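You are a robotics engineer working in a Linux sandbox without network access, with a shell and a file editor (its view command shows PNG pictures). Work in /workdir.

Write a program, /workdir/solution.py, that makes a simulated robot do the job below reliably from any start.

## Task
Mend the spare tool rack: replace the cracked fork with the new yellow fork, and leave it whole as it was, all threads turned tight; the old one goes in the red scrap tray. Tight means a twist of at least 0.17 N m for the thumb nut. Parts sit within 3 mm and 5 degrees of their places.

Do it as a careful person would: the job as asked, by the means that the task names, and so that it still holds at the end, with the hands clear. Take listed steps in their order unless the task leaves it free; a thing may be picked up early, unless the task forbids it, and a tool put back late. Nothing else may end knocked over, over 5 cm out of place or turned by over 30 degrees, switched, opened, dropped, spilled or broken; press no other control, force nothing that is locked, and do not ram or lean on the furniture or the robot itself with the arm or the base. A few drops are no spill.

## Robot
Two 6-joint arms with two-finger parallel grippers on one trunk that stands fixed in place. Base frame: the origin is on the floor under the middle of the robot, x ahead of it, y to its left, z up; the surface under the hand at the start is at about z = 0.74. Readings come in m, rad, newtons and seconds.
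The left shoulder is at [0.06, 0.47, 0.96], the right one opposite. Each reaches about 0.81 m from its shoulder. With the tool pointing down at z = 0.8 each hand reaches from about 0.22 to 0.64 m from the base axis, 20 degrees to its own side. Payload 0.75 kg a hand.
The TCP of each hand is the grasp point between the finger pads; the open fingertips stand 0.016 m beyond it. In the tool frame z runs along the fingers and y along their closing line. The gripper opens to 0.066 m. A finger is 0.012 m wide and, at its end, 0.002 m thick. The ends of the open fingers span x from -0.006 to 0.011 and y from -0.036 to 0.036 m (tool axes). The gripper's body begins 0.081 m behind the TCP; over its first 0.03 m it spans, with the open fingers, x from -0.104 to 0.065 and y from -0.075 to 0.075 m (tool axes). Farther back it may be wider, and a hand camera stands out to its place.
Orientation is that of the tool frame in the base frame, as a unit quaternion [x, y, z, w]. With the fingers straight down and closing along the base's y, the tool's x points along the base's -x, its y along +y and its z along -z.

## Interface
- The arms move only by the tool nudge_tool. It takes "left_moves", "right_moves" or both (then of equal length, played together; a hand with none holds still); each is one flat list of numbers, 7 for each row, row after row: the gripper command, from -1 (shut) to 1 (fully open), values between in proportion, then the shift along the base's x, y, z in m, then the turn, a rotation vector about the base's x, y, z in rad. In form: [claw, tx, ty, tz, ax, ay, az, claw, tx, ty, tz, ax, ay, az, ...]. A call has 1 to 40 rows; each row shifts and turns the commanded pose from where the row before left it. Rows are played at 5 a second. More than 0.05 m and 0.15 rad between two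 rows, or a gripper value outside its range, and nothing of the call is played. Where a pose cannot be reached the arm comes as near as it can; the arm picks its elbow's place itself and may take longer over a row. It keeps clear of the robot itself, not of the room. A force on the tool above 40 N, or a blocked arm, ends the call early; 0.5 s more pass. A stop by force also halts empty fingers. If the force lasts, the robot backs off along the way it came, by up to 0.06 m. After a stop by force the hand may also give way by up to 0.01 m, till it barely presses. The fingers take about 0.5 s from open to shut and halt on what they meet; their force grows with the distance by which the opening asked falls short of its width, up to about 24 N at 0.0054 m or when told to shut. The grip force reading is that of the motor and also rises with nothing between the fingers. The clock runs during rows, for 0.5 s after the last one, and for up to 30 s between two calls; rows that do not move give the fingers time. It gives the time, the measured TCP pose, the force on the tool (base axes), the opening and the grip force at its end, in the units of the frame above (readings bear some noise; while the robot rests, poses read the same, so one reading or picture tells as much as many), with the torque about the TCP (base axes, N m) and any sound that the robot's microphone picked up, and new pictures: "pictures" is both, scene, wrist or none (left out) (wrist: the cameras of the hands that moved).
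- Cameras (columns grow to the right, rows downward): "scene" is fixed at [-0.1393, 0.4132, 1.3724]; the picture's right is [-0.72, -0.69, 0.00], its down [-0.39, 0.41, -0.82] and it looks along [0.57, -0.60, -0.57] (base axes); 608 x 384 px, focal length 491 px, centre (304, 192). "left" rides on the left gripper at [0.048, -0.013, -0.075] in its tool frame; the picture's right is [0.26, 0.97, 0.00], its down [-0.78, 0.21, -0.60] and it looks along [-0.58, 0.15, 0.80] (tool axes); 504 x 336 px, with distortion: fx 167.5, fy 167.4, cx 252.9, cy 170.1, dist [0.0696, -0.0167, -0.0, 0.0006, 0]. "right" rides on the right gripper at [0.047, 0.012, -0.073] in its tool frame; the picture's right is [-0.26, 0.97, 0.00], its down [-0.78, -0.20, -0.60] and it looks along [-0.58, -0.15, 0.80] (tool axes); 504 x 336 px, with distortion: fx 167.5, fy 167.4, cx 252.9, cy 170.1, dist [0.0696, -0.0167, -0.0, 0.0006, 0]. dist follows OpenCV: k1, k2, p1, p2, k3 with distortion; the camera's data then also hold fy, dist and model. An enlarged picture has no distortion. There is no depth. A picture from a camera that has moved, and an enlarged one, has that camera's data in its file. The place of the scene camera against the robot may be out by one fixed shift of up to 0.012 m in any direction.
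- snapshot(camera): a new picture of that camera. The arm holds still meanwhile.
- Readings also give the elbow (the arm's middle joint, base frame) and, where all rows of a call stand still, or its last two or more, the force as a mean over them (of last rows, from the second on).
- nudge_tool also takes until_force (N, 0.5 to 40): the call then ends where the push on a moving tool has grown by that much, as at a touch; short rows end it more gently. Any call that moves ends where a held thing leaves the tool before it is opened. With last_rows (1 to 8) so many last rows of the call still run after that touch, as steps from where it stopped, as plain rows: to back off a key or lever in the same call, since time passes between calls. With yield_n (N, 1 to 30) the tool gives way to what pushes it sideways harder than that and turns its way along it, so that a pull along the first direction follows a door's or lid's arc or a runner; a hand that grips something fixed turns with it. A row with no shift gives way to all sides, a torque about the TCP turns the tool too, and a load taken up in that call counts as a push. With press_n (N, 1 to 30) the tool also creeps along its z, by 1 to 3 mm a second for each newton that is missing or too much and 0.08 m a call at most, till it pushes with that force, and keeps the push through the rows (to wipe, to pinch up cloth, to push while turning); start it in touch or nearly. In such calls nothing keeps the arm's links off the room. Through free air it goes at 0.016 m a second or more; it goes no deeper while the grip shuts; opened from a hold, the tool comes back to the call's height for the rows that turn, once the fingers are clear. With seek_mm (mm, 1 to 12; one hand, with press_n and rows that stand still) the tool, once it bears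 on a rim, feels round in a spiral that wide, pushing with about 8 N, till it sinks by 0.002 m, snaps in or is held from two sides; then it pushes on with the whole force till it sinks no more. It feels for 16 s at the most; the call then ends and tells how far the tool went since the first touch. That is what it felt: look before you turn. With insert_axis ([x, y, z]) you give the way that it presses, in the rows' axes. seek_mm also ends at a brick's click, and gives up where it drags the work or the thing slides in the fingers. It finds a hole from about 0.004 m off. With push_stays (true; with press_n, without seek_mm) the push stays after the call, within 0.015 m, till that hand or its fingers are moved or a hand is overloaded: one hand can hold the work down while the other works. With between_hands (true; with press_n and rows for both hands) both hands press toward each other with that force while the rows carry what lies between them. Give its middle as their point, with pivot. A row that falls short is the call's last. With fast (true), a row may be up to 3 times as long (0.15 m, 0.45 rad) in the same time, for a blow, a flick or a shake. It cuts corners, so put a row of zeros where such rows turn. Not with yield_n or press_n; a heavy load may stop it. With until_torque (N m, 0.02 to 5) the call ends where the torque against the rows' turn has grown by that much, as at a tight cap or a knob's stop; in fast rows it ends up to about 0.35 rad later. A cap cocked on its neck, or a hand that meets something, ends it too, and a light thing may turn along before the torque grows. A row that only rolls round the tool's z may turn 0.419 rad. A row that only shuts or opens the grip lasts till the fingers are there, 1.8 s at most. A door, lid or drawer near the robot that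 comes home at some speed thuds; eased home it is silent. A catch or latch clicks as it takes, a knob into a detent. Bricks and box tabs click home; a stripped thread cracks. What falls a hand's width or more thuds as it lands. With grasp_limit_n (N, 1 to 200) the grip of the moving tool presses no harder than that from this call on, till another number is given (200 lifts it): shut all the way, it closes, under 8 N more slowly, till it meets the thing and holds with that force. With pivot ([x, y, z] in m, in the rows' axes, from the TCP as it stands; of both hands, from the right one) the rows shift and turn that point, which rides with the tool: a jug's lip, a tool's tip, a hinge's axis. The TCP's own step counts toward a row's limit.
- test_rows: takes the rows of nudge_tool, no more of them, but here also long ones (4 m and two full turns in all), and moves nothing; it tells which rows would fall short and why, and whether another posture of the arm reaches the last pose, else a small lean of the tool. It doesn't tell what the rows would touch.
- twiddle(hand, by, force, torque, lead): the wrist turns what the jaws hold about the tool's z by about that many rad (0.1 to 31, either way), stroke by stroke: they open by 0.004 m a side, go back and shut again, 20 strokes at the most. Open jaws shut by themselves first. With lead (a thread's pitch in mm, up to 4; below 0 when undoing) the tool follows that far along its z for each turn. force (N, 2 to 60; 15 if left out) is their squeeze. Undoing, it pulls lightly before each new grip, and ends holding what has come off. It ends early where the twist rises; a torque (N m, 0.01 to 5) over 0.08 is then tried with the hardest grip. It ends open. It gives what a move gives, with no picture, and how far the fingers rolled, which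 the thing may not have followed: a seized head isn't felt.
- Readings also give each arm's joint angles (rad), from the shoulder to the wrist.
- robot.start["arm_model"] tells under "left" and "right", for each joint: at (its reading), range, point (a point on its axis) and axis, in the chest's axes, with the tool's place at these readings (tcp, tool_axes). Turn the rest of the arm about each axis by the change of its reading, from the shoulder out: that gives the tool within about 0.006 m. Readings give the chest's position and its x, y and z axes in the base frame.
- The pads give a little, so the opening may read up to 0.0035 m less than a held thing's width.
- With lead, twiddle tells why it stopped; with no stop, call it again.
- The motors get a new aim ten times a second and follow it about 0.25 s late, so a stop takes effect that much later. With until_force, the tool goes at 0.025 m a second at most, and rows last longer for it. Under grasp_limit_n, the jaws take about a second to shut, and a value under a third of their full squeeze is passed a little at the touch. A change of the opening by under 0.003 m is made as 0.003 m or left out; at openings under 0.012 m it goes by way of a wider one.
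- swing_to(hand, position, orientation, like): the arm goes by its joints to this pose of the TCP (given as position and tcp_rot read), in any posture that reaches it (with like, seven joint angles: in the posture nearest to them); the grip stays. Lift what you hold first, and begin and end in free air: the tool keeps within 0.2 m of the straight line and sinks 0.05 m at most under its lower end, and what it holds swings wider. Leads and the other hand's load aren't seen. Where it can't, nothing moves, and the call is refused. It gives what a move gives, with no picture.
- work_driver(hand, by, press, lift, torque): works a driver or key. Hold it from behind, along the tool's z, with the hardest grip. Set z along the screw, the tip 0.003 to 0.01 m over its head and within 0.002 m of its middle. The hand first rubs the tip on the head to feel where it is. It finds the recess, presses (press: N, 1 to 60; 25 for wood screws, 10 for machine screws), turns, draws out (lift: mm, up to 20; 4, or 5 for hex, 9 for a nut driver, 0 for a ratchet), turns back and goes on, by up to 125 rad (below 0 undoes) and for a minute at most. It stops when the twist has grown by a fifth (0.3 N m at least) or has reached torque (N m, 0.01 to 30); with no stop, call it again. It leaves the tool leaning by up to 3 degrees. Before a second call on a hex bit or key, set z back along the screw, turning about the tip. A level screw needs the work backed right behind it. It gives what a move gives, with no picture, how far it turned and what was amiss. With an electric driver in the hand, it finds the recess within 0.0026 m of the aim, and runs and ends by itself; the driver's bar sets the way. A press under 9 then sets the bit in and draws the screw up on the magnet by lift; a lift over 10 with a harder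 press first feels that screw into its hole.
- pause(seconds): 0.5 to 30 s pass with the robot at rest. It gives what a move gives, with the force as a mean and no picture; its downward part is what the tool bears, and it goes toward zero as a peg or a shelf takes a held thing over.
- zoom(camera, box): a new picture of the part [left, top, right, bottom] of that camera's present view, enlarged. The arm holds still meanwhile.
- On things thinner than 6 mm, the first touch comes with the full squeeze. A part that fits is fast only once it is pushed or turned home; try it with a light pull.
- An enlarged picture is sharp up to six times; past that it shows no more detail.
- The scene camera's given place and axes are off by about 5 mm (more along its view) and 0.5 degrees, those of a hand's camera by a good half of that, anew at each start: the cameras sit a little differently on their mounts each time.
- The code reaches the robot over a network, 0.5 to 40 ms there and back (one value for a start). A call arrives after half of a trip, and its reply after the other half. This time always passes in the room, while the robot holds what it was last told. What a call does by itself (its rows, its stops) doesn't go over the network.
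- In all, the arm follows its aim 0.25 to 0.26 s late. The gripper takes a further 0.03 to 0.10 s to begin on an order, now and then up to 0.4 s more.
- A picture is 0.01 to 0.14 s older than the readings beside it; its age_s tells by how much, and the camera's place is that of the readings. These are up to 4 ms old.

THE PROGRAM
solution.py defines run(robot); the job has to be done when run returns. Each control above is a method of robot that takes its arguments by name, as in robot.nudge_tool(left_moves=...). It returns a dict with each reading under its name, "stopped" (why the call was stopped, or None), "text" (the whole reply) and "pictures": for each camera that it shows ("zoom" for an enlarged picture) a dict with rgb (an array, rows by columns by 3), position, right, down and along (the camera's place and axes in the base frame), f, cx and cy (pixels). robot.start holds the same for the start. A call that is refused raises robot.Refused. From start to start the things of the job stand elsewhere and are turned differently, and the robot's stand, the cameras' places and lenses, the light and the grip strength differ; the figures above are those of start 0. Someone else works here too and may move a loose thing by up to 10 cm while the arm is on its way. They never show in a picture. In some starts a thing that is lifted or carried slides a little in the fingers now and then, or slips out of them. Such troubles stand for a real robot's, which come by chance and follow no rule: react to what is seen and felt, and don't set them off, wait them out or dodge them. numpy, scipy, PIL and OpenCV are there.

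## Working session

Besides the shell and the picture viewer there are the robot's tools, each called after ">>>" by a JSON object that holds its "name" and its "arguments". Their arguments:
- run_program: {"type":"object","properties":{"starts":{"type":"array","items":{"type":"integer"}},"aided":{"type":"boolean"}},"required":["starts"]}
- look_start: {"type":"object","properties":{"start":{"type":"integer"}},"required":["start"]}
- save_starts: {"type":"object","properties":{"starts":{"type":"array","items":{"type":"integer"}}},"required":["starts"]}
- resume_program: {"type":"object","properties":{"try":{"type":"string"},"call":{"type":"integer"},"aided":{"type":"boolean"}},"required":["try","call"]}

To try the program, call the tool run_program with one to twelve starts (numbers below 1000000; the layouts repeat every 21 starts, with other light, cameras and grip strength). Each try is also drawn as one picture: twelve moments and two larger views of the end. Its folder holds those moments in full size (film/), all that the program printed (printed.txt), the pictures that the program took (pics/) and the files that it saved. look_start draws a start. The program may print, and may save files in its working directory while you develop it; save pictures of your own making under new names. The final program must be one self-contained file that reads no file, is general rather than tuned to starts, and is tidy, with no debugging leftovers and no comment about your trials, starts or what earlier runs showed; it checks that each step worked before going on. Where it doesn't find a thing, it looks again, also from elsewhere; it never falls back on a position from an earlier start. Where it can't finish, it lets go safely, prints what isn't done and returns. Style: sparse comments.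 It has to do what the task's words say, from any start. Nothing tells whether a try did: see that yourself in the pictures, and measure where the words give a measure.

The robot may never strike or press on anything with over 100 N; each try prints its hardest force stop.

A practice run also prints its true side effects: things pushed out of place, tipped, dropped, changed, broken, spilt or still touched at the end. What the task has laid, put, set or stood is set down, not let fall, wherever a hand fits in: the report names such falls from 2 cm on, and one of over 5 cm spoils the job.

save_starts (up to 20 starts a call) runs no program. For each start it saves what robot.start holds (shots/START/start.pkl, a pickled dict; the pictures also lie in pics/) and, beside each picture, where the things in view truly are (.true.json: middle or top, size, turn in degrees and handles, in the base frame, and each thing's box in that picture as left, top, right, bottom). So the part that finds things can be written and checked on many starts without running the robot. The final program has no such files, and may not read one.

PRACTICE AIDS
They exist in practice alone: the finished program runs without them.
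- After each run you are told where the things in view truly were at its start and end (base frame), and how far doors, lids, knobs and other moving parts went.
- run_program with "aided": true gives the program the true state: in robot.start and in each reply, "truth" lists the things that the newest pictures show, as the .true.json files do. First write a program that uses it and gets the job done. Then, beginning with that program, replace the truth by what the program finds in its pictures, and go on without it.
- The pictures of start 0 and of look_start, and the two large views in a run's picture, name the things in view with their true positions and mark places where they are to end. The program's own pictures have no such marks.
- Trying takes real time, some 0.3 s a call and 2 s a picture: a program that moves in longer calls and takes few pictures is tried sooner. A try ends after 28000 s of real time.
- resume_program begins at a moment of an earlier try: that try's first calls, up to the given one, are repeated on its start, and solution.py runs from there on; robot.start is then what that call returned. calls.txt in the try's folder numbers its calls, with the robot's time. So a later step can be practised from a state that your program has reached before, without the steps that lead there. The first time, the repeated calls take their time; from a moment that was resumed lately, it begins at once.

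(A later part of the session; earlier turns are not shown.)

```bash
cd /workdir && cat src/job.py
```

```text
from world import *

STUD_TOP, THREAD_TOP, LEAD = .028, .0232, .001
# Twist readings (N m) of a nut that runs freely and of a tight one; the wrist's friction adds about 0.05.
FREE, TIGHT = .12, .25
# The fingers settle on the nut's ribs, so it turns by whole notches (degrees).
NOTCH, SIDE_TILT = 45, 5
NUT_OPENING, HOOK, HOLDER_WEIGHT = .034, .003, 4.5
PROBES = [(0, 0), (0, 0), (1.5, 0), (-1.5, 0), (0, 1.5), (0, -1.5), (3, 0), (-3, 0), (2, 2), (-2, -2), (2, -2), (-2, 2)]


def azimuth_of(T):
    return np.arctan2(-T[0, 1], T[1, 1])


class Job(World):
    def __init__(self, robot):
        super().__init__(robot)
        self.worker = self.helper = None
        self.sides = cycle((0, -1, 1, -1))

    def assign_hands(self):
        left, right = [self.lever(hand, shift()) for hand in self.hands]
        self.worker = self.hands[0] if left < right - .04 else self.hands[1]
        self.helper = self.other(self.worker)
        for nut in self.nuts:
            nut.stroke = self.plan_strokes(nut)

    def lever(self, hand, T):
        return np.linalg.norm((apply(twist(hand.x[:6]) @ hand.base, hand.shoulder) - T[:3, 3])[:2])

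    def free_hands(self, but=None):
        return [hand for hand in (self.worker, self.helper) if self.in_hand(hand) in (None, but)]

    def ease(self, T, grasp, room):
        return room.rate(grasp.hand, [raised(T @ grasp.T, .03), T @ grasp.T], grasp.opening)

    def station_room(self, *skip):
        return self.room(self.worker, self.old, self.new, self.strip, self.holder, *skip, alone=True)

    def rack_options(self, part):
        """The grasps in which the working hand serves the part's place on the rack, the least tilted first."""
        if part in self.nuts:
            return [part.grasp(self.worker, part.stroke[0], a) for a in part.turns]
        room = self.station_room(*self.nuts)
        scores = {t: min(self.ease(part.home, part.grasp(self.worker, t), room), .7) for t in range(12, 44, 2)}
        if not max(scores.values()):
            raise Trouble(f'the place of the {part.name} is out of reach')
        tilts = [t for t in scores if scores[t] >= max(scores.values())]
        return [part.grasp(self.worker, t, a) for t in tilts[:10:3] for a in part.turns]

    def rooms(self, part, later=False):
        gone = [p for p in self.parts if p.mounted and later and part is self.new]
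        return {hand: self.room(hand, part, *gone, alone=self.holder.hand is not self.other(hand)) for hand in self.hands}

    def best_grasp(self, T, options, rooms):
        best = 0., None
        for grasp in options:
            best = max(best, (self.ease(T, grasp, rooms[grasp.hand]), grasp), key=first)
            if best[0] >= 1:
                break
        return best

    def any_grasps(self, part, hands):
        """Ways to take a part off the table, the surest first: the strip by its sides, a fork by one of its arms."""
        tilts = 12, 0, 24, -15, 36, -30, 46, 53
        if part in self.nuts:
            turns = [a + b for b in (0, 15, -15) for a in (0, 180, 90, 270)] if part.lie == 1 else part.turns
            grasps = [part.grasp(hand, tilt, a) for tilt in tilts for a in turns for hand in hands]
            return grasps + [g._replace(T=raised(g.T, .003)) for g in grasps if part.aloft]
        leans = [tool((0, 0, 0), a, tilt) for tilt in tilts for a in (0, 180)]
        if part is self.strip:
            narrow = [(shift(0, y, .0045) @ turn(z=np.pi / 2) @ L, .018) for y in (0, -.022, .022) for L in leans]
        else:
            narrow = [(shift(-.054 + .014 * min(L[0, 2], 0), y, .005) @ L, .013) for L in leans for y in (-.0255, .0255)]
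        wide = [(shift(x, 0, .0045) @ L, part.width) for L in leans for x in ([0] if part is self.strip else (-.01, -.035, .015))]
        return [Grasp(hand, *way) for way in narrow + wide for hand in hands]

    def places(self, part):
        """Clear poses on the table for a part, the handiest first, each with how clear it is."""
        things = Room([item for item in self.items(lambda p: p is not part and not p.hold) if item[0] is not TABLE_TOP])
        outline, side = points_of(part.items()), self.worker.sign
        outline = outline[outline[:, 2] < .001]
        centre, wish = (outline.min(0) + outline.max(0)) / 2, np.array([-.17, -.08 * side])
        grid = [np.array([x, y + self.middle]) for x in np.arange(-.205, 0, .02) for y in np.arange(-.24, .32, .02)]
        for place, a in product(sorted(grid, key=lambda p: np.linalg.norm((p - wish) * (2.5, 1))),
                                sorted(range(-180, 180, 20), key=lambda a: abs(a - 30 * side))):
            T = shift(*place, TABLE_Z) @ turn(z=np.radians(a)) @ shift(*-centre)
            P = apply(T, outline)
            clear = min((things.distance(P).min() - .005) / .02, 1)
            if clear > 0 and P[:, 0].min() > -.235 and P[:, 1].max() < .33 + self.middle:
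                yield clear, T

    def free_place(self, part, options=()):
        """A place to put a held part down, where one of the options can take it again."""
        grasp, best = part.hold._replace(T=off_the_table(part.hold.T, 0)), (0., None)
        room, rooms = self.room(grasp.hand, part), self.rooms(part, True)
        for k, (score, T) in enumerate(self.places(part)):
            if score > best[0]:
                score = min(score, self.ease(T, grasp, room))
            if score > best[0] and options:
                score = min(score, self.best_grasp(T, options, rooms)[0])
            best = max(best, (score, T), key=first)
            if best[0] >= max(1 - k / 2000, .5):
                break
        if options and best[0] < .45:
            return self.free_place(part)
        if not best[0]:
            raise Trouble(f'there is no free place for the {part.name}')
        return best[1]

    def sight_rack(self, hand):
        if not (self.look(hand) or self.look(hand, .4)):
            hand.P += np.diag((DOUBT / 10) ** 2)
            raise Trouble(f'the {hand.name} camera has lost the rack')

    def sight(self, hand, part):
        """Bring the hand's and the part's poses into agreement with a picture."""
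        if part.mounted:
            return self.sight_rack(hand)
        T, share = self.measure(hand, part, LOOSE)
        if share > .6:
            part.T = T
        elif part in (self.tray, *self.nuts) or not self.spot(hand, part, hand.look(FULL)):
            raise Lost(part)

    def inspect(self, part, firm=True):
        """Measure anew how a part lies in the fingers."""
        T, share = self.measure(part.hand, part, BY_THE_ENDS if part is self.strip else IN_HAND, .008, firm)
        seen = share > (.4 if part is self.holder else .5)
        if seen:
            part.hold = part.hold._replace(T=inv(T) @ part.hand.tip)
        return seen

    def approach(self, hand, T, width):
        """Travel to T, or as far back along the fingers as there is room for."""
        room = self.room(hand)
        for ahead in (0, .015, .03, .045):
            if room.rate(hand, [T @ shift(z=ahead)], width) > .3:
                break
        else:
            ahead = 0
        self.travel(hand, T @ shift(z=ahead), width)

    def take(self, part, grasp):
        hand, hover, rise = grasp.hand, part.height + .005 - grasp.T[2, 3], 0.
        self.make_way(hand)
        for attempt, aside in enumerate((0, 0, 1, -1, 0, 1.8, -1.8)):
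            before = part.T
            for back in (.06, .025, 0)[min(attempt, 1):]:
                G = raised(part.T @ grasp.T, hover) @ shift(z=-back)
                if back:
                    self.approach(hand, G, grasp.opening)
                else:
                    hand.settle(G, .001)
                self.sight(hand, part)
                if gap(before, part.T)[0] > .02 or gap(before, part.T)[1] > .2:
                    return False
            G = raised(part.T @ grasp.T @ shift(y=aside * MM), rise)
            hand.sink(raised(G, hover - .001))
            hand.move(G, .003)
            self.trace('down', hand, G, part)
            if hand.tip[2, 3] - G[2, 3] < .0035:
                hand.settle(G, .0012, tries=2)
                excess = hand.grip(0) - grasp.width
                # Under the strip lies the slightly wider fork, which must not come along.
                if part is self.strip and part.mounted and excess > 0:
                    rise = min(rise + MM, .002)
                elif abs(excess + .0005) < .003:
                    self.attach(part, grasp)
                    return True
                hand.grip(grasp.opening)
            hand.move(raised(hand.tip, .02), .005)
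        raise Trouble(f'the fingers do not get hold of the {part.name}')

    def attach(self, part, grasp):
        miss = inv(grasp.T) @ inv(part.T) @ grasp.hand.tip
        miss[1, 3] = 0
        part.hold = grasp._replace(T=grasp.T @ miss)

    def lift(self, part):
        hand, start, width, push = part.hand, part.hand.tip, part.hand.width, 0
        top, risen = STUD_TOP + .008 - part.T[2, 3] if part.mounted else .012, 0.
        while risen < top - .005:
            if push > 6:
                raise Trouble(f'the {part.name} is stuck')
            hand.move(raised(start, min(risen + .013, top)), .003 if part.mounted else .006, force=(0, 0, push))
            self.check_hold(hand)
            self.trace('lift', hand, start, part)
            if part.mounted and hand.width < width - .0025:
                raise Trouble(f'a finger has slid off the {part.name}')
            before, risen = risen, hand.tip[2, 3] - start[2, 3]
            push += 3 * (risen < before + .003)
        self.inspect(part, part.mounted)
        part.mounted = False
        self.trace('held', hand, start, part)

    def aim(self, part, T):
        """The hand's pose that brings a held part to T, pitched as little as its reach demands."""
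        for pitch in (0, -2, 2, -4, 4, -7, 7, -10, 10, -15, 15, -22, 22):
            G = off_the_table(T @ part.hold.T) @ turn(y=np.radians(pitch))
            if all(part.hand.joints(raised(G, h)) is not None for h in (-.004, .03)):
                return G
        raise Trouble(f'the place for the {part.name} is out of reach')

    def lower(self, hand, G, depth):
        """Let the hand down from G by up to depth; True if it comes to rest on something."""
        for drop in np.arange(.004, depth + .008, .004):
            before = hand.tip[2, 3]
            hand.move(raised(G, -drop), .004)
            self.check_hold(hand)
            if hand.tip[2, 3] > before - .0015 and (hand.tip[2, 3] > G[2, 3] - drop + .004 or hand.force[2] > 13):
                return True
        return False

    def release(self, part):
        grasp = part.hold
        grasp.hand.load = 0.
        grasp.hand.relax()
        part.T, part.hold = part.T if part.mounted else part.pose, None
        grasp.hand.grip(grasp.opening)

    def set_down(self, part, T):
        """Put a held part down at T; False if something is in the way."""
        hand, clear = part.hand, .03 if T[2, 3] < TABLE_Z + .001 else .045
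        self.make_way(hand)
        self.travel(hand, raised(self.aim(part, T), clear))
        self.inspect(part, False)
        G = self.aim(part, T)
        hand.settle(raised(G, clear - .018), .002)
        self.lower(hand, raised(G, clear - .018), clear)
        self.trace('set', hand, G, part)
        if hand.tip[2, 3] > G[2, 3] + .007:
            hand.move(raised(G, clear), .006)
            return False
        self.release(part)
        part.T = level(part.T, min(T[2, 3], TABLE_Z + .002))
        hand.move(raised(G, clear), .006)
        self.sight(hand, part)
        self.trace('lies', hand, G, part)
        return True

    def persist(self, step, *arguments):
        """Repeat a step until it says that it is done, finding again what gets lost on the way."""
        setbacks = 0
        for _ in range(20):
            try:
                if step(*arguments):
                    return
            except Lost as lost:
                print(lost)
                self.recover(lost.part)
            except Gone:
                raise
            except Trouble as trouble:
                setbacks += 1
                if setbacks > 2:
                    raise
                print(trouble)
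                self.regroup()
        raise Trouble(f'{step.__name__} fails time and again')

    def recover(self, part):
        if part is self.holder:
            if gap(part.T, part.home)[0] > .05:
                raise Gone('the tool holder is lost')
            part.T = part.home
            return self.back_off(self.worker)
        near = part.home is not None and np.linalg.norm((part.T - part.home)[:2, 3]) < .03
        part.mounted = False
        if not (near and self.on_studs(part)):
            self.search(self.free_hands() or [self.worker], part)

    def on_studs(self, part):
        """True if a close look shows the part on its studs."""
        part.rest(0)
        hand, last, grasp = self.worker, part.T, self.rack_options(part)[0]
        part.T = part.home
        G = part.grasp(hand, *part.stroke[:2]).T if part in self.nuts else grasp.T
        self.make_way(hand)
        self.travel(hand, shift(*part.home[:2, 3], STUD_TOP + .008) @ G @ shift(z=-.02), OPEN)
        self.sight_rack(hand)
        best = .5, last
        for z in np.linspace(part.home[2, 3], THREAD_TOP, 3) if part in self.nuts else [part.home[2, 3]]:
            part.T = shift(*part.home[:2, 3], z)
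            T, share = self.measure(hand, part, ON_STUD, firm=True)
            best = max(best, (share * (abs(T[2, 3] - z) < .003), part.T), key=first)
        part.T, part.mounted = best[1], best[1] is not last
        return part.mounted

    def back_off(self, hand):
        """Take a hand off the work, leaving there what is not yet free of it."""
        part = self.in_hand(hand)
        if part and part.mounted:
            self.release(part)
        elif not part:
            hand.relax()
            hand.grip(min(hand.width + .012, OPEN))
        hand.move(hand.tip @ shift(z=-.04), .008)

    def regroup(self):
        if self.holder.hand is not self.worker:
            self.back_off(self.worker)
            self.survey(self.worker, 2)
        for part in self.parts:
            if part.hold and part is not self.holder:
                self.park(part)

    def stage(self, part, options, needed=True):
        """True once the loose part lies where one of the options can take it; else moves it toward such a place."""
        now, later = self.rooms(part), self.rooms(part, True)
        score = self.best_grasp(part.T, options, later)[0]
        if score > .4:
            return True
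        goals = [T for clear, T in islice(self.places(part), 0, None, 5)
                 if clear > .5 and self.best_grasp(T, options, later)[0] > .5][:120]
        grasps = self.any_grasps(part, self.free_hands())
        onward = [grasp for grasp in grasps if any(self.ease(T, grasp, now[grasp.hand]) > .5 for T in goals)]
        other, grasp = self.best_grasp(part.T, onward, now)
< truncated lines 320-672 >
...(z=np.radians(hand.sign * a))
                  for y in np.arange(0, .25, .03) for x in (-.17, -.2) for a in (0, 20, -20, 40, 60)]
        for T in sorted(places, key=lambda T: round(max(self.lever(helper, T), .54), 2)):
            path = self.glide(hand, T)
            if path and self.knob_grasp(T, path[-1])[0] > .7:
                done = hand.follow(path)
                self.check_hold(hand)
                self.inspect(self.holder)
                return done
        raise Trouble('there is no room to hand the tool holder over')

    def knob_grasp(self, T, worker_at=None):
        hand = self.helper
        room = self.room(hand, self.holder, other_at=worker_at)
        inward = apply(hand.base, hand.shoulder) - T[:3, 3]
        azimuth = np.degrees(np.arctan2(-inward[1], -inward[0]))
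        options = [inv(T) @ tool(apply(T, (0, 0, KNOB_Z)), azimuth + a * hand.sign, tilt) @ shift(z=.009)
                   for tilt in (30, 38, 22) for a in (0, 20, -20, 40, -40)]
        return max(((room.rate(hand, [T @ G, T @ G @ shift(z=-.06)], .04), Grasp(hand, G, .0105)) for G in options), key=first)

    def hand_over(self, hand):
        holder, giver = self.holder, self.other(hand)
        if holder.hand is hand:
            return True
        score, grasp = (1, self.low_grasp) if hand is self.worker else self.knob_grasp(holder.pose)
        if not score:
            raise Trouble('the other hand does not reach the tool holder')
        self.travel(hand, holder.pose @ grasp.T @ shift(z=-.06), grasp.opening + .008)
        self.look(hand)
        # One picture may misjudge the depth, so the hand goes by the median of all that is known.
        places = [(holder.pose @ grasp.T)[:3, 3]]
        for back in (.04, .02, 0, 0):
            self.check_hold(giver)
            T, share = self.measure(hand, holder, HANGING)
            if share > .35:
                places.append((T @ grasp.T)[:3, 3])
                holder.hold = holder.hold._replace(T=inv(shift(*np.median(places, 0) - places[-1]) @ T) @ giver.tip)
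            T = holder.pose
            hand.settle(T @ grasp.T @ shift(z=-back), .0012)
        self.trace('true at', hand, T @ grasp.T, holder)
        if not self.grip_holder(grasp):
            return False
        self.trace('true gripped', hand, T @ grasp.T, holder)
        hand.load = HOLDER_WEIGHT
        hand.relax()
        self.release(holder)
        holder.T = T
        self.attach(holder, grasp)
        self.meeting = hand.tip
        giver.grip(giver.width + .008)
        giver.move(giver.tip @ shift(z=-.07), .008)
        self.check_hold(hand)
        self.trace('true handed', hand, T @ grasp.T, holder)
        return True

    def hold_aside(self):
        hand = self.helper
        room, load = self.room(hand, alone=True), points_of(self.held(hand))
        places = [shift(x, self.middle - hand.sign * y, .02) for y in np.arange(.4, .1, -.02) for x in (-.17, -.2, -.14)]
        for place in sorted(places, key=lambda T: round(max(self.lever(hand, T), .55), 2)):
            T = shift(*(place - self.holder.pose)[:3, 3]) @ hand.tip
            if place[1, 3] < .29 + self.middle and room.rate(hand, [T], hand.width) >= 1 \
                    and room.distance(apply(T, load)).min() > .02:
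                self.travel(hand, T)
                self.trace('parked', hand, T, self.holder)
                return True
        raise Trouble('there is no room to hold the tool holder aside')

    def bring_holder(self):
        if self.holder.hand is self.helper:
            self.make_way(self.helper)
            self.travel(self.helper, self.meeting)
        return self.hand_over(self.worker)

    def hang_holder(self):
        """Slide the holder between the fork's prongs until it meets their noses."""
        hand, holder = self.worker, self.holder
        at = lambda x, z=0.: shift(x, 0, .0015 + z) @ holder.hold.T
        if not holder.hold:
            return True
        self.make_way(hand)
        self.inspect(holder, False)
        hand.move(at(-.15, .005), .008)
        self.trace('true', hand, at(-.15, .005), holder)
        for z in np.array([0, 0, 0, 0, 1, -1, 0, 1, -1, 2, -2, 3, -3]) * MM:
            hand.settle(at(-.125, z), .002)
            self.check_hold(hand)
            self.sight_rack(hand)
            seen, width = self.inspect(holder), hand.width
            hand.settle(at(-.115, z), .0006)
            self.trace('true before', hand, at(-.115, z), holder)
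            for x in (-.106, -.098, -.091, -.086, -.082, -.079):
                if not seen or hand.width < width - .001:
                    break
                hand.move(at(x, z), .004)
                self.check_hold(hand)
                self.trace(f'true {x}', hand, at(x, z), holder)
                if holder.pose[0, 3] < x - .003:
                    break
            met = holder.pose[0, 3] > -.085 and self.inspect(holder)
            if met and holder.pose[0, 3] > -.085 and abs(holder.pose[2, 3]) < .004 and holder.pose[2, 2] > .995:
                self.release(holder)
                holder.T = shift(holder.T[0, 3])
                hand.grip(.05)
                hand.move(hand.tip @ shift(z=-.06), .008)
                self.trace('true back', hand, hand.tip, holder)
                return True
            hand.move(at(-.125, z), .004)
        raise Trouble('the tool holder does not go between the prongs')

    def push_holder(self):
        """Push the holder past the fork's noses by its flange; where it jams there, lever it past one nose at a time."""
        hand, holder = self.worker, self.holder
        x, force, free, near = holder.T[0, 3] - .006, 0, True, holder.T[0, 3] > -.07
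        side = 0 if near else next(self.sides) * hand.sign
        back, end = (.02, -.07) if side else (FLAT, SEAT_X + .002)
        at = lambda x: tool((x - back, .014 * side, .0105), 0, 58)
        self.travel(hand, at(x) @ shift(z=-.035), .003 if side else .012)
        self.sight_rack(hand)
        hand.settle(at(x), .001)
        while free and force < (4 if x > SEAT_X - .008 else 8) and x < end:
            free = hand.move(at(x + .0025), .003, force=force * hand.base[:3, :3].T @ (1, 0, -.5))
            self.trace(f'push {side} {force}', hand, at(x), holder)
            last, x = x, hand.tip[0, 3] + back
            force, free = force + 1.5 * (x < last + .001), free and x < last + .007
        hand.relax()
        holder.T = shift(min(x, SEAT_X))
        hand.move(hand.tip @ shift(z=-.03), .005)

    def holder_yaw(self, hand):
        """How far the holder is turned, by the straight edge that the flat gives to the top of its flange."""
        view = self.close_up(hand, [(HOLDER[1], self.holder.T)], .004)
        r, y = np.meshgrid(np.arange(FLAT - .003, FLAT + .003, .0002), np.linspace(-.009, .009, 37))
        strip, back, edge = np.stack([-r, y, np.full_like(r, .012)], -1), inv(hand.tip @ hand.mount) @ self.holder.T, {}
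        for a in np.arange(-50, 50.1, .5):
            uv = view.project(apply(back @ turn(z=np.radians(a)), strip))
            profile = map_coordinates(view.bright, uv.T[::-1], order=1, mode='nearest').mean(1)
            edge[a] = (profile[:-2] - profile[2:]).max()
        return max(edge, key=edge.get)

    def seat_holder(self):
        """True once the holder is seen in its seat and turned as it was; else pushes it home or turns it."""
        hand, holder = self.worker, self.holder
        room = self.room(hand, holder, alone=True)
        at = lambda tilt, azimuth, back=0.: tool(apply(holder.T, (0, 0, .04)), azimuth, tilt) @ shift(z=.004 - back)
        tilt, azimuth = max(product((25, 32, 40), np.array([15, 30, 0]) * hand.sign), key=lambda way: room.rate(
            hand, [at(way[0], way[1] + a, back) for a in (-15, 15) for back in (0, .05)], .04))
        self.make_way(hand)
        self.travel(hand, at(tilt, azimuth, .05), .04)
        self.sight_holder(hand)
        if holder.T[0, 3] < SEAT_X - .002:
            self.push_holder()
            return False
        yaw = self.holder_yaw(hand)
        self.trace(f'true yaw {yaw}', hand, hand.tip, holder)
        holder.mounted = abs(yaw) < 2.2
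        if not holder.mounted:
            half = np.clip(yaw / 2, -15, 15)
            hand.move(at(tilt, azimuth + half, .02), .008)
            hand.settle(at(tilt, azimuth + half))
            hand.grip(0)
            hand.move(at(tilt, azimuth - half), .001)
            hand.relax()
            hand.grip(.04)
            hand.move(at(tilt, azimuth - half, .05), .008)
        return holder.mounted

    def return_holder(self):
        for step in (self.bring_holder, self.hang_holder, self.seat_holder):
            self.persist(step)

    def lay_holder(self):
        """Stand the holder on a clear part of the table and let it over, turning in the fingers, until it lies."""
        hand, holder = self.holder.hand, self.holder
        if not hand:
            return
        things = Room([item for item in self.items(lambda p: not p.hold) if item[0] is not TABLE_TOP])
        room, length = self.room(hand), holder.hold.T[2, 3] + .075
        for x, y, a in product((-.13, -.17, -.21, -.07, -.01), np.arange(-.44, .44, .02) * hand.sign, (60, 90, 30, 0)):
            foot = shift(x, y + self.middle, TABLE_Z) @ turn(z=np.radians(a * hand.sign))
            grips = [apply(foot @ turn(y=-t), (0, 0, length)) for t in np.linspace(0, np.arccos(.024 / length), 16)]
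            arc = [tool(p, a * hand.sign, np.degrees(np.arccos(-hand.tip[2, 2]))) for p in grips]
            axis = np.linspace(foot[:3, 3], grips[-1], 8)
            if things.distance(axis).min() > .03 and (axis[:, :2] > (-.22, -.44)).all() \
                    and axis[:, 1].max() < .31 + self.middle and room.rate(hand, arc[::5], hand.width) > .3:
                self.make_way(hand)
                self.travel(hand, raised(arc[0], .015))
                self.lower(hand, hand.tip, .015)
                hand.load /= 2
                hand.follow(hand.path(arc[1:]))
                self.release(holder)
                holder.T = None
                return hand.move(raised(hand.tip, .06), .01)

    def tray_place(self, grasp, room=None, leans=(0, 12, -12)):
        """Where the cracked fork goes in the tray; if that is far off, it is let down on its near edge first."""
        room = room or self.open_room(grasp.hand, self.old)
        middle = shift(-points_of(self.old.items())[:, 0].mean())
        places = [self.tray.T @ shift(z=.002 + .032 * abs(lean)) @ turn(x=lean) @ turn(z=np.radians(a + b)) @ middle
                  for lean in np.radians(leans) for b in (0, 10, -10) for a in (0, 180)]
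        return max(((min(self.ease(T, grasp, room), .55), T) for T in places), key=first)

    def tray_options(self, hands):
        rooms = {hand: self.room(hand, self.old, alone=True) for hand in hands}
        return [grasp for grasp in self.any_grasps(self.old, hands) if self.tray_place(grasp, rooms[grasp.hand], [0])[0] > .5]

    def scrapped(self):
        if self.old.hold or self.old.T is None or self.tray.T is None:
            return False
        return (abs(apply(inv(self.tray.T) @ self.old.T, OLD_FORK.verts)[:, :2]) < (.079, .061)).all()

    def discard(self):
        old, tray = self.old, self.tray
        if self.scrapped():
            return True
        if not old.hold and not self.fetch(old, self.tray_options(self.free_hands())):
            return False
        hand = old.hand
        score, T = self.tray_place(old.hold)
        if not score:
            self.park(old, self.tray_options(self.hands))
            return False
        self.make_way(hand)
        self.travel(hand, raised(self.aim(old, T), .05))
        T, share = self.measure(hand, tray, LOOSE)
        tray.T = T if share > .6 else tray.T
        if not self.set_down(old, self.tray_place(old.hold)[1]):
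            raise Lost(tray)
        self.sight(hand, tray)
        return self.scrapped()

    def put_away(self):
        """Take the cracked fork to the tray, or else to the table until a hand that reaches the tray is free."""
        if self.old.hold and self.tray_place(self.old.hold)[0] > .5:
            return self.discard()
        return self.park(self.old, self.tray_options(self.hands))

    def prepare(self):
        for hand in self.hands:
            hand.swing(hand.solve(stand_by(hand)))
        for hand in self.hands * 2:
            if hand.name not in self.orange and self.find_rack(hand):
                self.survey(hand, 5)
                self.withdraw(hand)
        if len(self.orange) < 2:
            raise Trouble('the hand cameras do not find the rack with its cracked fork')
        self.assign_hands()
        for part in (self.tray, self.new):
            self.search(self.free_hands(), part)

    def mend(self):
        self.prepare()
        self.persist(self.stage, self.new, self.rack_options(self.new), False)
        self.persist(self.pull_holder)
        self.persist(self.offer_holder)
        self.persist(self.hand_over, self.helper)
        self.persist(self.hold_aside)
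        for part in (*self.nuts, self.strip, self.old):
            self.persist(self.dismount, part)
        self.persist(self.mount, self.new)
        self.persist(self.mount, self.strip)
        for nut in self.nuts:
            self.persist(self.tighten, nut)
        self.return_holder()
        self.persist(self.discard)
        for hand in self.hands:
            self.withdraw(hand)

    def clear(self, hand):
        part = self.in_hand(hand)
        if part and not part.mounted:
            self.lower(hand, hand.tip, .2)
            self.release(part)
        self.back_off(hand)
        self.withdraw(hand)

    def give_up(self):
        """Put down what is held, the holder into the fork if that is clamped, and take the hands away."""
        loose = [part for part in self.parts if part.hold and not part.mounted]
        steps = [(self.persist, self.park, part) for part in loose if part is not self.holder]
        if self.holder in loose:
            steps += [(self.return_holder,)] * any(nut.tight for nut in self.nuts) + [(self.lay_holder,)]
        for step, *arguments in steps + [(self.clear, hand) for hand in (self.worker, self.helper) if hand]:
            try:
                step(*arguments)
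            except Exception as trouble:
                print(trouble)

    def undone(self):
        states = {'the cracked fork is not in the scrap tray': self.scrapped(),
                  'the new fork is not on the rack': self.new.mounted,
                  'the clamp strip is not in its place': self.strip.mounted,
                  'the thumb nuts are not both tight': all(nut.tight for nut in self.nuts),
                  'the tool holder is not in its seat': self.holder.mounted and self.holder.T[0, 3] > SEAT_X - .003}
        return [what for what, done in states.items() if not done]

    def trace(self, *arguments):
        pass
```

```bash
cd /workdir && sed -n 316,675p src/job.py
```

```text
                 if clear > .5 and self.best_grasp(T, options, later)[0] > .5][:120]
        grasps = self.any_grasps(part, self.free_hands())
        onward = [grasp for grasp in grasps if any(self.ease(T, grasp, now[grasp.hand]) > .5 for T in goals)]
        other, grasp = self.best_grasp(part.T, onward, now)
        detour = self.best_grasp(part.T, grasps, now)
        if other < min(.4, detour[0] - .1):
            (other, grasp), options = detour, onward
        if max(score, other) < .25 and not part.aloft and self.drag(part):
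            return False
        if score >= other * bool(onward):
            if score or not needed:
                return True
            raise Trouble(f'the {part.name} lies out of reach')
        if self.take(part, grasp):
            self.lift(part)
            self.park(part, options)
        return False

    def catches(self, part):
        """Where a part can be pinched or hooked: the spot, the line to close along if it matters, and the opening."""
        if part in self.nuts:
            return [((0, 0, .011), None, .04)]
        if part is self.strip:
            return [((0, y, .006), part.T[:3, 0], .04) for y in (0, -.022, .022)]
        arms = [((x, y, .006), part.T[:3, 1], .03) for x in (-.06, -.09) for y in (-.026, .026)]
        return arms + [((SEAT_X, 0, .006), None, HOOK)]

    def drag(self, part):
        """Draw a part along the table into the open; False if it is out of reach."""
        rooms, best = self.rooms(part), (0.,)
        for (spot, line, opening), depth, tilt, a, hand in product(self.catches(part), (.003, -.002), (36, 46, 54, 24, 12),
                                                                   (0, 8, -8, 16, -16, 30, -30, 50, 70), self.free_hands()):
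            T = tool(apply(part.T, spot), a * hand.sign, tilt) @ shift(z=depth)
            if best[0] >= .5 or line is not None and abs(line @ T[:3, 1]) < .75:
                continue
            score = rooms[hand].rate(hand, [T, T @ shift(z=-.03)], opening)
            for way in (np.array([-.17, -.1 * self.worker.sign]) - T[:2, 3]) * ((1, 1), (1, .3), (1, 0), (.3, 1)):
                length = np.linalg.norm(way)
                if score > best[0] and length > .02 and (opening > HOOK or part.T[:2, 0] @ way > -.6 * length):
                    end = shift(*way * min(1, .06 / length)) @ T
                    best = max(best, (min(score, rooms[hand].rate(hand, [end], opening)), hand, T, end, opening), key=first)
        if not best[0]:
            return False
        _, hand, T, end, opening = best
        self.make_way(hand)
        self.approach(hand, T @ shift(z=-.05), opening)
        hand.settle(T @ shift(z=-.02), .002)
        hand.settle(T, .0015, tries=3)
        hand.grip(0)
        hand.move(end, .004)
        hand.grip(opening)
        hand.move(hand.tip @ shift(z=-.03), .006)
        part.T = shift(*(end - T)[:2, 3]) @ part.T
        self.search(self.free_hands(), part)
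        return True

    def fetch(self, part, options):
        """True once the part is held in one of these grasps; a nut that has tipped over is stood up first."""
        ways = lambda: part.tipping_grasps(self.free_hands(part)) if part.lie else options
        if not part.hold:
            if not (self.stage(part, ways()) and self.take(part, self.best_grasp(part.T, ways(), self.rooms(part))[1])):
                return False
            self.lift(part)
            if part.lie:
                part.tip_up()
                self.park(part, ways())
                self.examine(self.free_hands(), part)
        return bool(part.hold)

    def park(self, part, options=()):
        for _ in range(3):
            if not part.hold or self.set_down(part, self.free_place(part, options)):
                return True
            self.take_stock(part.hand)
        raise Trouble(f'the {part.name} cannot be put down')

    def take_stock(self, hand):
        """Find again all that lies on the table."""
        for part in self.parts:
            if not (part.mounted or part.hold):
                self.search(self.free_hands() or [hand], part)

    def dismount(self, part):
        """Take a part off the studs and put it aside."""
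        if part.mounted and part in self.nuts:
            self.unscrew(part)
        elif part.mounted and self.take(part, self.rack_options(part)[0]):
            self.lift(part)
        if part.mounted or part.aloft and not self.fetch(part, self.rack_options(part)):
            return False
        return self.put_away() if part is self.old else self.park(part, self.rack_options(part))

    def put_on(self, part, seat, yaw=0.):
        """Lower a held part over the studs until it rests at the height of its seat."""
        hand, over, misses = part.hand, shift(*part.home[:2, 3], STUD_TOP + .004) @ turn(z=yaw), 0
        self.make_way(hand)
        if gap(hand.tip, self.aim(part, over))[0] > .02:
            self.travel(hand, raised(self.aim(part, over), .02))
            self.look(hand)
        hand.settle(raised(self.aim(part, over), .005), .002)
        for _ in range(20):
            self.sight_rack(hand)
            self.inspect(part)
            G = shift(*np.multiply(PROBES[misses % len(PROBES)], MM)) @ self.aim(part, over)
            hand.sink(G)
            self.trace('over', hand, G, part)
            self.lower(hand, G, over[2, 3] - seat + .004)
            self.trace('probe', hand, G, part)
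            if part.pose[2, 3] < min(seat + .0035, (seat + STUD_TOP) / 2):
                return
            misses += np.linalg.norm((hand.tip - G)[:2, 3]) < .001
            hand.move(raised(G, .005), .003)
        raise Trouble(f'the {part.name} does not go onto the studs')

    def mount(self, part):
        if part.mounted:
            return True
        if not self.fetch(part, self.rack_options(part)):
            return False
        hand = part.hand
        self.put_on(part, part.home[2, 3], np.pi * (abs(azimuth_of(part.hold.T)) > np.pi / 2))
        self.release(part)
        part.T, part.mounted = part.home, True
        hand.move(raised(hand.tip, STUD_TOP + .008 - hand.tip[2, 3]), .004)
        self.sight_rack(hand)
        T, share = self.measure(hand, part, LOOSE, firm=True)
        self.trace('lies', hand, hand.tip, part)
        if share < .4 or gap(T, part.home)[0] > .006:
            raise Lost(part)
        return True

    def plan_strokes(self, nut):
        """Tilt, middle azimuth, half swing and half roll of the stroke that turns this nut by the most notches."""
        hand, room = self.worker, self.station_room(nut)

        def free(stroke, phase, bend):
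            poses = [self.nut_pose(nut, stroke, phase, z) for z in (nut.home[2, 3], STUD_TOP + .003)]
            return room.rate(hand, poses, NUT_OPENING) > .35 and hand.joints(poses[0])[2] > LIMITS[2, 0] + bend

        azimuths = np.arange(-96, 97, 6) + 30 * hand.sign
        for bend in (.28, .18, .07):
            best = 0, None
            for tilt in range(4, 42, 2):
                ok = np.flatnonzero(np.diff([0] + [free((tilt, a, 0, 0), 0, bend) for a in azimuths] + [0])).reshape(-1, 2)
                if not len(ok) or best[0] == 4:
                    continue
                low, high = azimuths[max(ok, key=np.diff) - (0, 1)]
                most = np.degrees(np.arcsin(min(np.sin(np.radians(SIDE_TILT)) / np.sin(np.radians(tilt)), 1)))
                for notches in range(best[0] + 1, 5):
                    swing = min(high - low, notches * NOTCH) / 2
                    plan = tilt, (low + high) / 2, swing, notches * NOTCH / 2 - swing
                    if swing >= 15 and plan[3] <= most and all(free(plan, s, bend) for s in (-1, -.5, .5, 1)):
                        best = notches, plan
            if best[0]:
                return best[1]
        raise Trouble('a thumb nut is out of reach')

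    def nut_pose(self, nut, plan, phase, z=None):
        tilt, azimuth, swing, roll = plan
        z = nut.T[2, 3] if z is None else z
        grasp = nut.grasp(self.worker, tilt, azimuth + phase * swing)
        return shift(*nut.home[:2, 3], z) @ grasp.T @ turn(z=-np.radians(phase * roll))

    def sweep(self, nut, plan, start, end, width, step=8., **options):
        n = int(abs(end - start) * (plan[2] + plan[3]) / step) + 1
        poses = [self.nut_pose(nut, plan, s) for s in np.linspace(start, end, n + 1)[1:]]
        return self.worker.follow(self.worker.path(poses), width=width, rest=1, **options)

    def reach_nut(self, nut, plan):
        hand = self.worker
        self.make_way(hand)
        self.travel(hand, self.nut_pose(nut, plan, 0, STUD_TOP + .012) @ shift(z=-.03), NUT_OPENING)
        self.sight(hand, nut)
        hand.settle(self.nut_pose(nut, plan, 0) @ shift(z=-.018), .0015)
        self.sight(hand, nut)
        T, share = self.measure(hand, nut, ON_STUD, firm=True)
        if share < .4:
            raise Lost(nut)
        self.screw(nut, np.clip(nut.T[2, 3], T[2, 3] - .0015, T[2, 3] + .0015))
        hand.settle(self.nut_pose(nut, plan, 0))

    def screw(self, nut, z):
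        nut.T = shift(*nut.home[:2, 3], np.clip(z, nut.home[2, 3], THREAD_TOP))

    def leave_nut(self):
        hand = self.worker
        hand.relax()
        hand.grip(NUT_OPENING)
        hand.move(raised(hand.tip, .025), .006)

    def wind_back(self, nut, plan, start, end):
        """Go back with open fingers; True if the hand ends at the right height."""
        hand, T = self.worker, self.nut_pose(nut, plan, end)
        self.sweep(nut, plan, start, end, NUT_OPENING, 12.)
        hand.settle(T, .0015, tries=3)
        hand.settle(T, .003, tries=4)
        self.trace('ready', hand, T, nut)
        return abs(hand.tip[2, 3] - T[2, 3]) < .003

    def turn_nut(self, nut, plan, start, end):
        """Turn the nut with shut fingers; False if the hand is stopped or loses it."""
        done = self.sweep(nut, plan, start, end, 0)
        self.screw(nut, nut.T[2, 3] + round((end - start) * (plan[2] + plan[3]) / NOTCH) * NOTCH / 360 * LEAD)
        self.trace('turned', self.worker, self.nut_pose(nut, plan, end), nut)
        return done and self.worker.width > nut.width - .004

    def comes_off(self):
        hand, start = self.worker, self.worker.tip
        for height in (.004, .007):
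            hand.move(raised(start, height), .005)
            if hand.tip[2, 3] > start[2, 3] + .003:
                return True
        hand.move(start, .005)
        return False

    def unscrew(self, nut):
        """Turn the nut up its stud until a light pull takes it off."""
        hand, plan, phase, nut.tight = self.worker, nut.stroke, 0, False
        self.trace(f'plan {plan}', hand, hand.tip, nut)
        self.reach_nut(nut, plan)
        for _ in range(int(9 * 180 / (plan[2] + plan[3]))):
            self.wind_back(nut, plan, phase, -1)
            phase, height = 1, hand.tip[2, 3]
            if not self.turn_nut(nut, plan, -1, 1):
                break
            risen = hand.tip[2, 3] - height
            held = Grasp(hand, inv(raised(nut.T, max(risen, 0))) @ hand.tip, nut.width)
            if risen > .003 or nut.T[2, 3] > THREAD_TOP - .0001 and self.comes_off():
                nut.hold = held
                return self.lift(nut)
        self.leave_nut()

    def start_nut(self, nut):
        if nut.mounted:
            return True
        if not self.fetch(nut, self.rack_options(nut)):
            return False
        tilt, azimuth, swing, _ = nut.stroke
        phase, plan = min(1, 30 / swing), (tilt, azimuth, swing, 0)
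        self.put_on(nut, THREAD_TOP, np.radians(azimuth + phase * swing) - azimuth_of(nut.hold.T))
        self.screw(nut, THREAD_TOP - .002)
        self.turn_nut(nut, plan, phase, -1)
        self.check_hold(self.worker)
        self.screw(nut, THREAD_TOP - (phase + 1) * swing / 360 * LEAD)
        nut.hold, nut.mounted = None, True
        self.leave_nut()
        return True

    def twist_nut(self, nut, plan):
        """One stroke in short steps, cut short once the twist is past its peak; gives that twist and the phase."""
        hand, low, peak, widths = self.worker, 0., 0., []
        phases = np.linspace(1, -1, int(plan[2] / 3) + 1)
        for start, end in zip(phases, phases[1:]):
            holds = self.turn_nut(nut, plan, start, end)
            now = hand.torque @ hand.read[:3, 2] / hand.read[2, 2]
            low, peak, widths = min(low, now), max(peak, now), widths + [hand.width]
            self.trace(f'twist {now:.2f}', hand, self.nut_pose(nut, plan, end), nut)
            drift = np.linalg.norm((hand.tip - self.nut_pose(nut, plan, end))[:2, 3])
            if not holds or drift > .005 or peak > 1.5 * TIGHT or peak > max(TIGHT, now + .04):
                break
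        hand.relax()
        # A leaning hand reads too little; when the fingers slip over the ribs, the reading's rise is the twist.
        return peak - low * (holds and np.ptp(widths) > .0009), end

    def tighten(self, nut):
        if not self.start_nut(nut):
            return False
        plan, phase, firm = nut.stroke, 0, 0
        self.reach_nut(nut, plan)
        while nut.T[2, 3] - (plan[2] + plan[3]) / 180 * LEAD > nut.home[2, 3] + .0004:
            self.wind_back(nut, plan, phase, 1)
            if not self.turn_nut(nut, plan, 1, -1):
                self.leave_nut()
                return False
            phase = -1
        # The twist reads true only while the hand swings about the stud without rolling.
        short = plan[0], plan[1], min(plan[2], 24), 0
        phase *= plan[2] / short[2]
        for _ in range(20):
            level_grip = self.wind_back(nut, short, phase, 1)
            peak, phase = self.twist_nut(nut, short)
            self.trace('true', self.worker, self.worker.tip, nut)
            firm = firm + (level_grip and peak > TIGHT) if peak > FREE else 0
            if firm == 3 or self.worker.width < nut.width - .004:
                break
        self.leave_nut()
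        nut.tight = firm == 3
        return nut.tight

    def sight_holder(self, hand):
        """Find how far along the fork the holder hangs."""
        holder, best = self.holder, (.4, None)
        self.sight_rack(hand)
        for x in (holder.T[0, 3], SEAT_X, -.066, -.075, -.084):
            if best[0] < .55:
                holder.T = shift(x)
                best = max(best, self.measure(hand, holder, IN_FORK)[::-1], key=first)
        if best[1] is None:
            holder.T = holder.home
            raise Trouble('the tool holder is not seen in the fork')
        holder.T = shift(*best[1][:2, 3])

    def pull_holder(self):
        hand, holder = self.worker, self.holder
        room = self.room(hand, holder, alone=True)
        options = [holder.grasp(hand, tilt, hand.sign * a) for tilt in (59, 52, 66, 45) for a in (25, 20, 30, 10, 0, 40)]
        score, self.low_grasp = max(((room.rate(hand, [holder.T @ g.T, shift(-.09) @ holder.T @ g.T], .045), g)
                                     for g in options), key=first)
        if not score:
            raise Trouble('the tool holder is out of reach')
        self.make_way(hand)
        self.travel(hand, holder.T @ self.low_grasp.T @ shift(z=-.07), .05)
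        self.sight_holder(hand)
        G = holder.T @ self.low_grasp.T
        hand.settle(G @ shift(z=-.025), .002)
        self.sight_rack(hand)
        hand.settle(G)
        if not self.grip_holder(self.low_grasp):
            return False
        self.attach(holder, self.low_grasp)
        G, width, hand.load, holder.mounted = holder.home @ holder.hold.T, hand.width, HOLDER_WEIGHT, True
        for force in (0, 3, 6, 10):
            hand.move(shift(-.03) @ G, .004, force=force * hand.base[:3, :3].T @ (-1, 0, 0))
            self.trace(f'pull {force}', hand, G, holder)
            self.check_hold(hand)
            if hand.width < width - .0015:
                break
            if hand.tip[0, 3] < G[0, 3] - .022:
                holder.mounted = False
                hand.move(shift(-.085) @ G, .006)
                self.trace('out', hand, G, holder)
                self.check_hold(hand)
                return True
        self.back_off(hand)
        return False

    def grip_holder(self, grasp):
        hand = grasp.hand
        if abs(hand.grip(0) - grasp.width) < .0035:
            return True
        hand.grip(grasp.opening)
        hand.move(hand.tip @ shift(z=-.06), .01)
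        return False

    def glide(self, hand, T):
        """The straight joint path that carries the holder upright to T, or None."""
        path = [hand.joints(G) for G in hand.line(T @ self.holder.hold.T, .008)]
        if any(q is None for q in path) or abs(np.diff([hand.q] + path, axis=0)).max() > .2:
            return None
        room, load = self.room(hand), points_of(self.held(hand))
        if all(room.clearance(hand, q, hand.width, load) > .008 for q in path[len(path) // 4:]):
            return path

    def offer_holder(self):
        """Bring the holder to where the other hand can bear it."""
        hand, helper = self.worker, self.helper
        places = [shift(x, -helper.sign * y, .01) @ turn(z=np.radians(hand.sign * a))
                  for y in np.arange(0, .25, .03) for x in (-.17, -.2) for a in (0, 20, -20, 40, 60)]
        for T in sorted(places, key=lambda T: round(max(self.lever(helper, T), .54), 2)):
            path = self.glide(hand, T)
```

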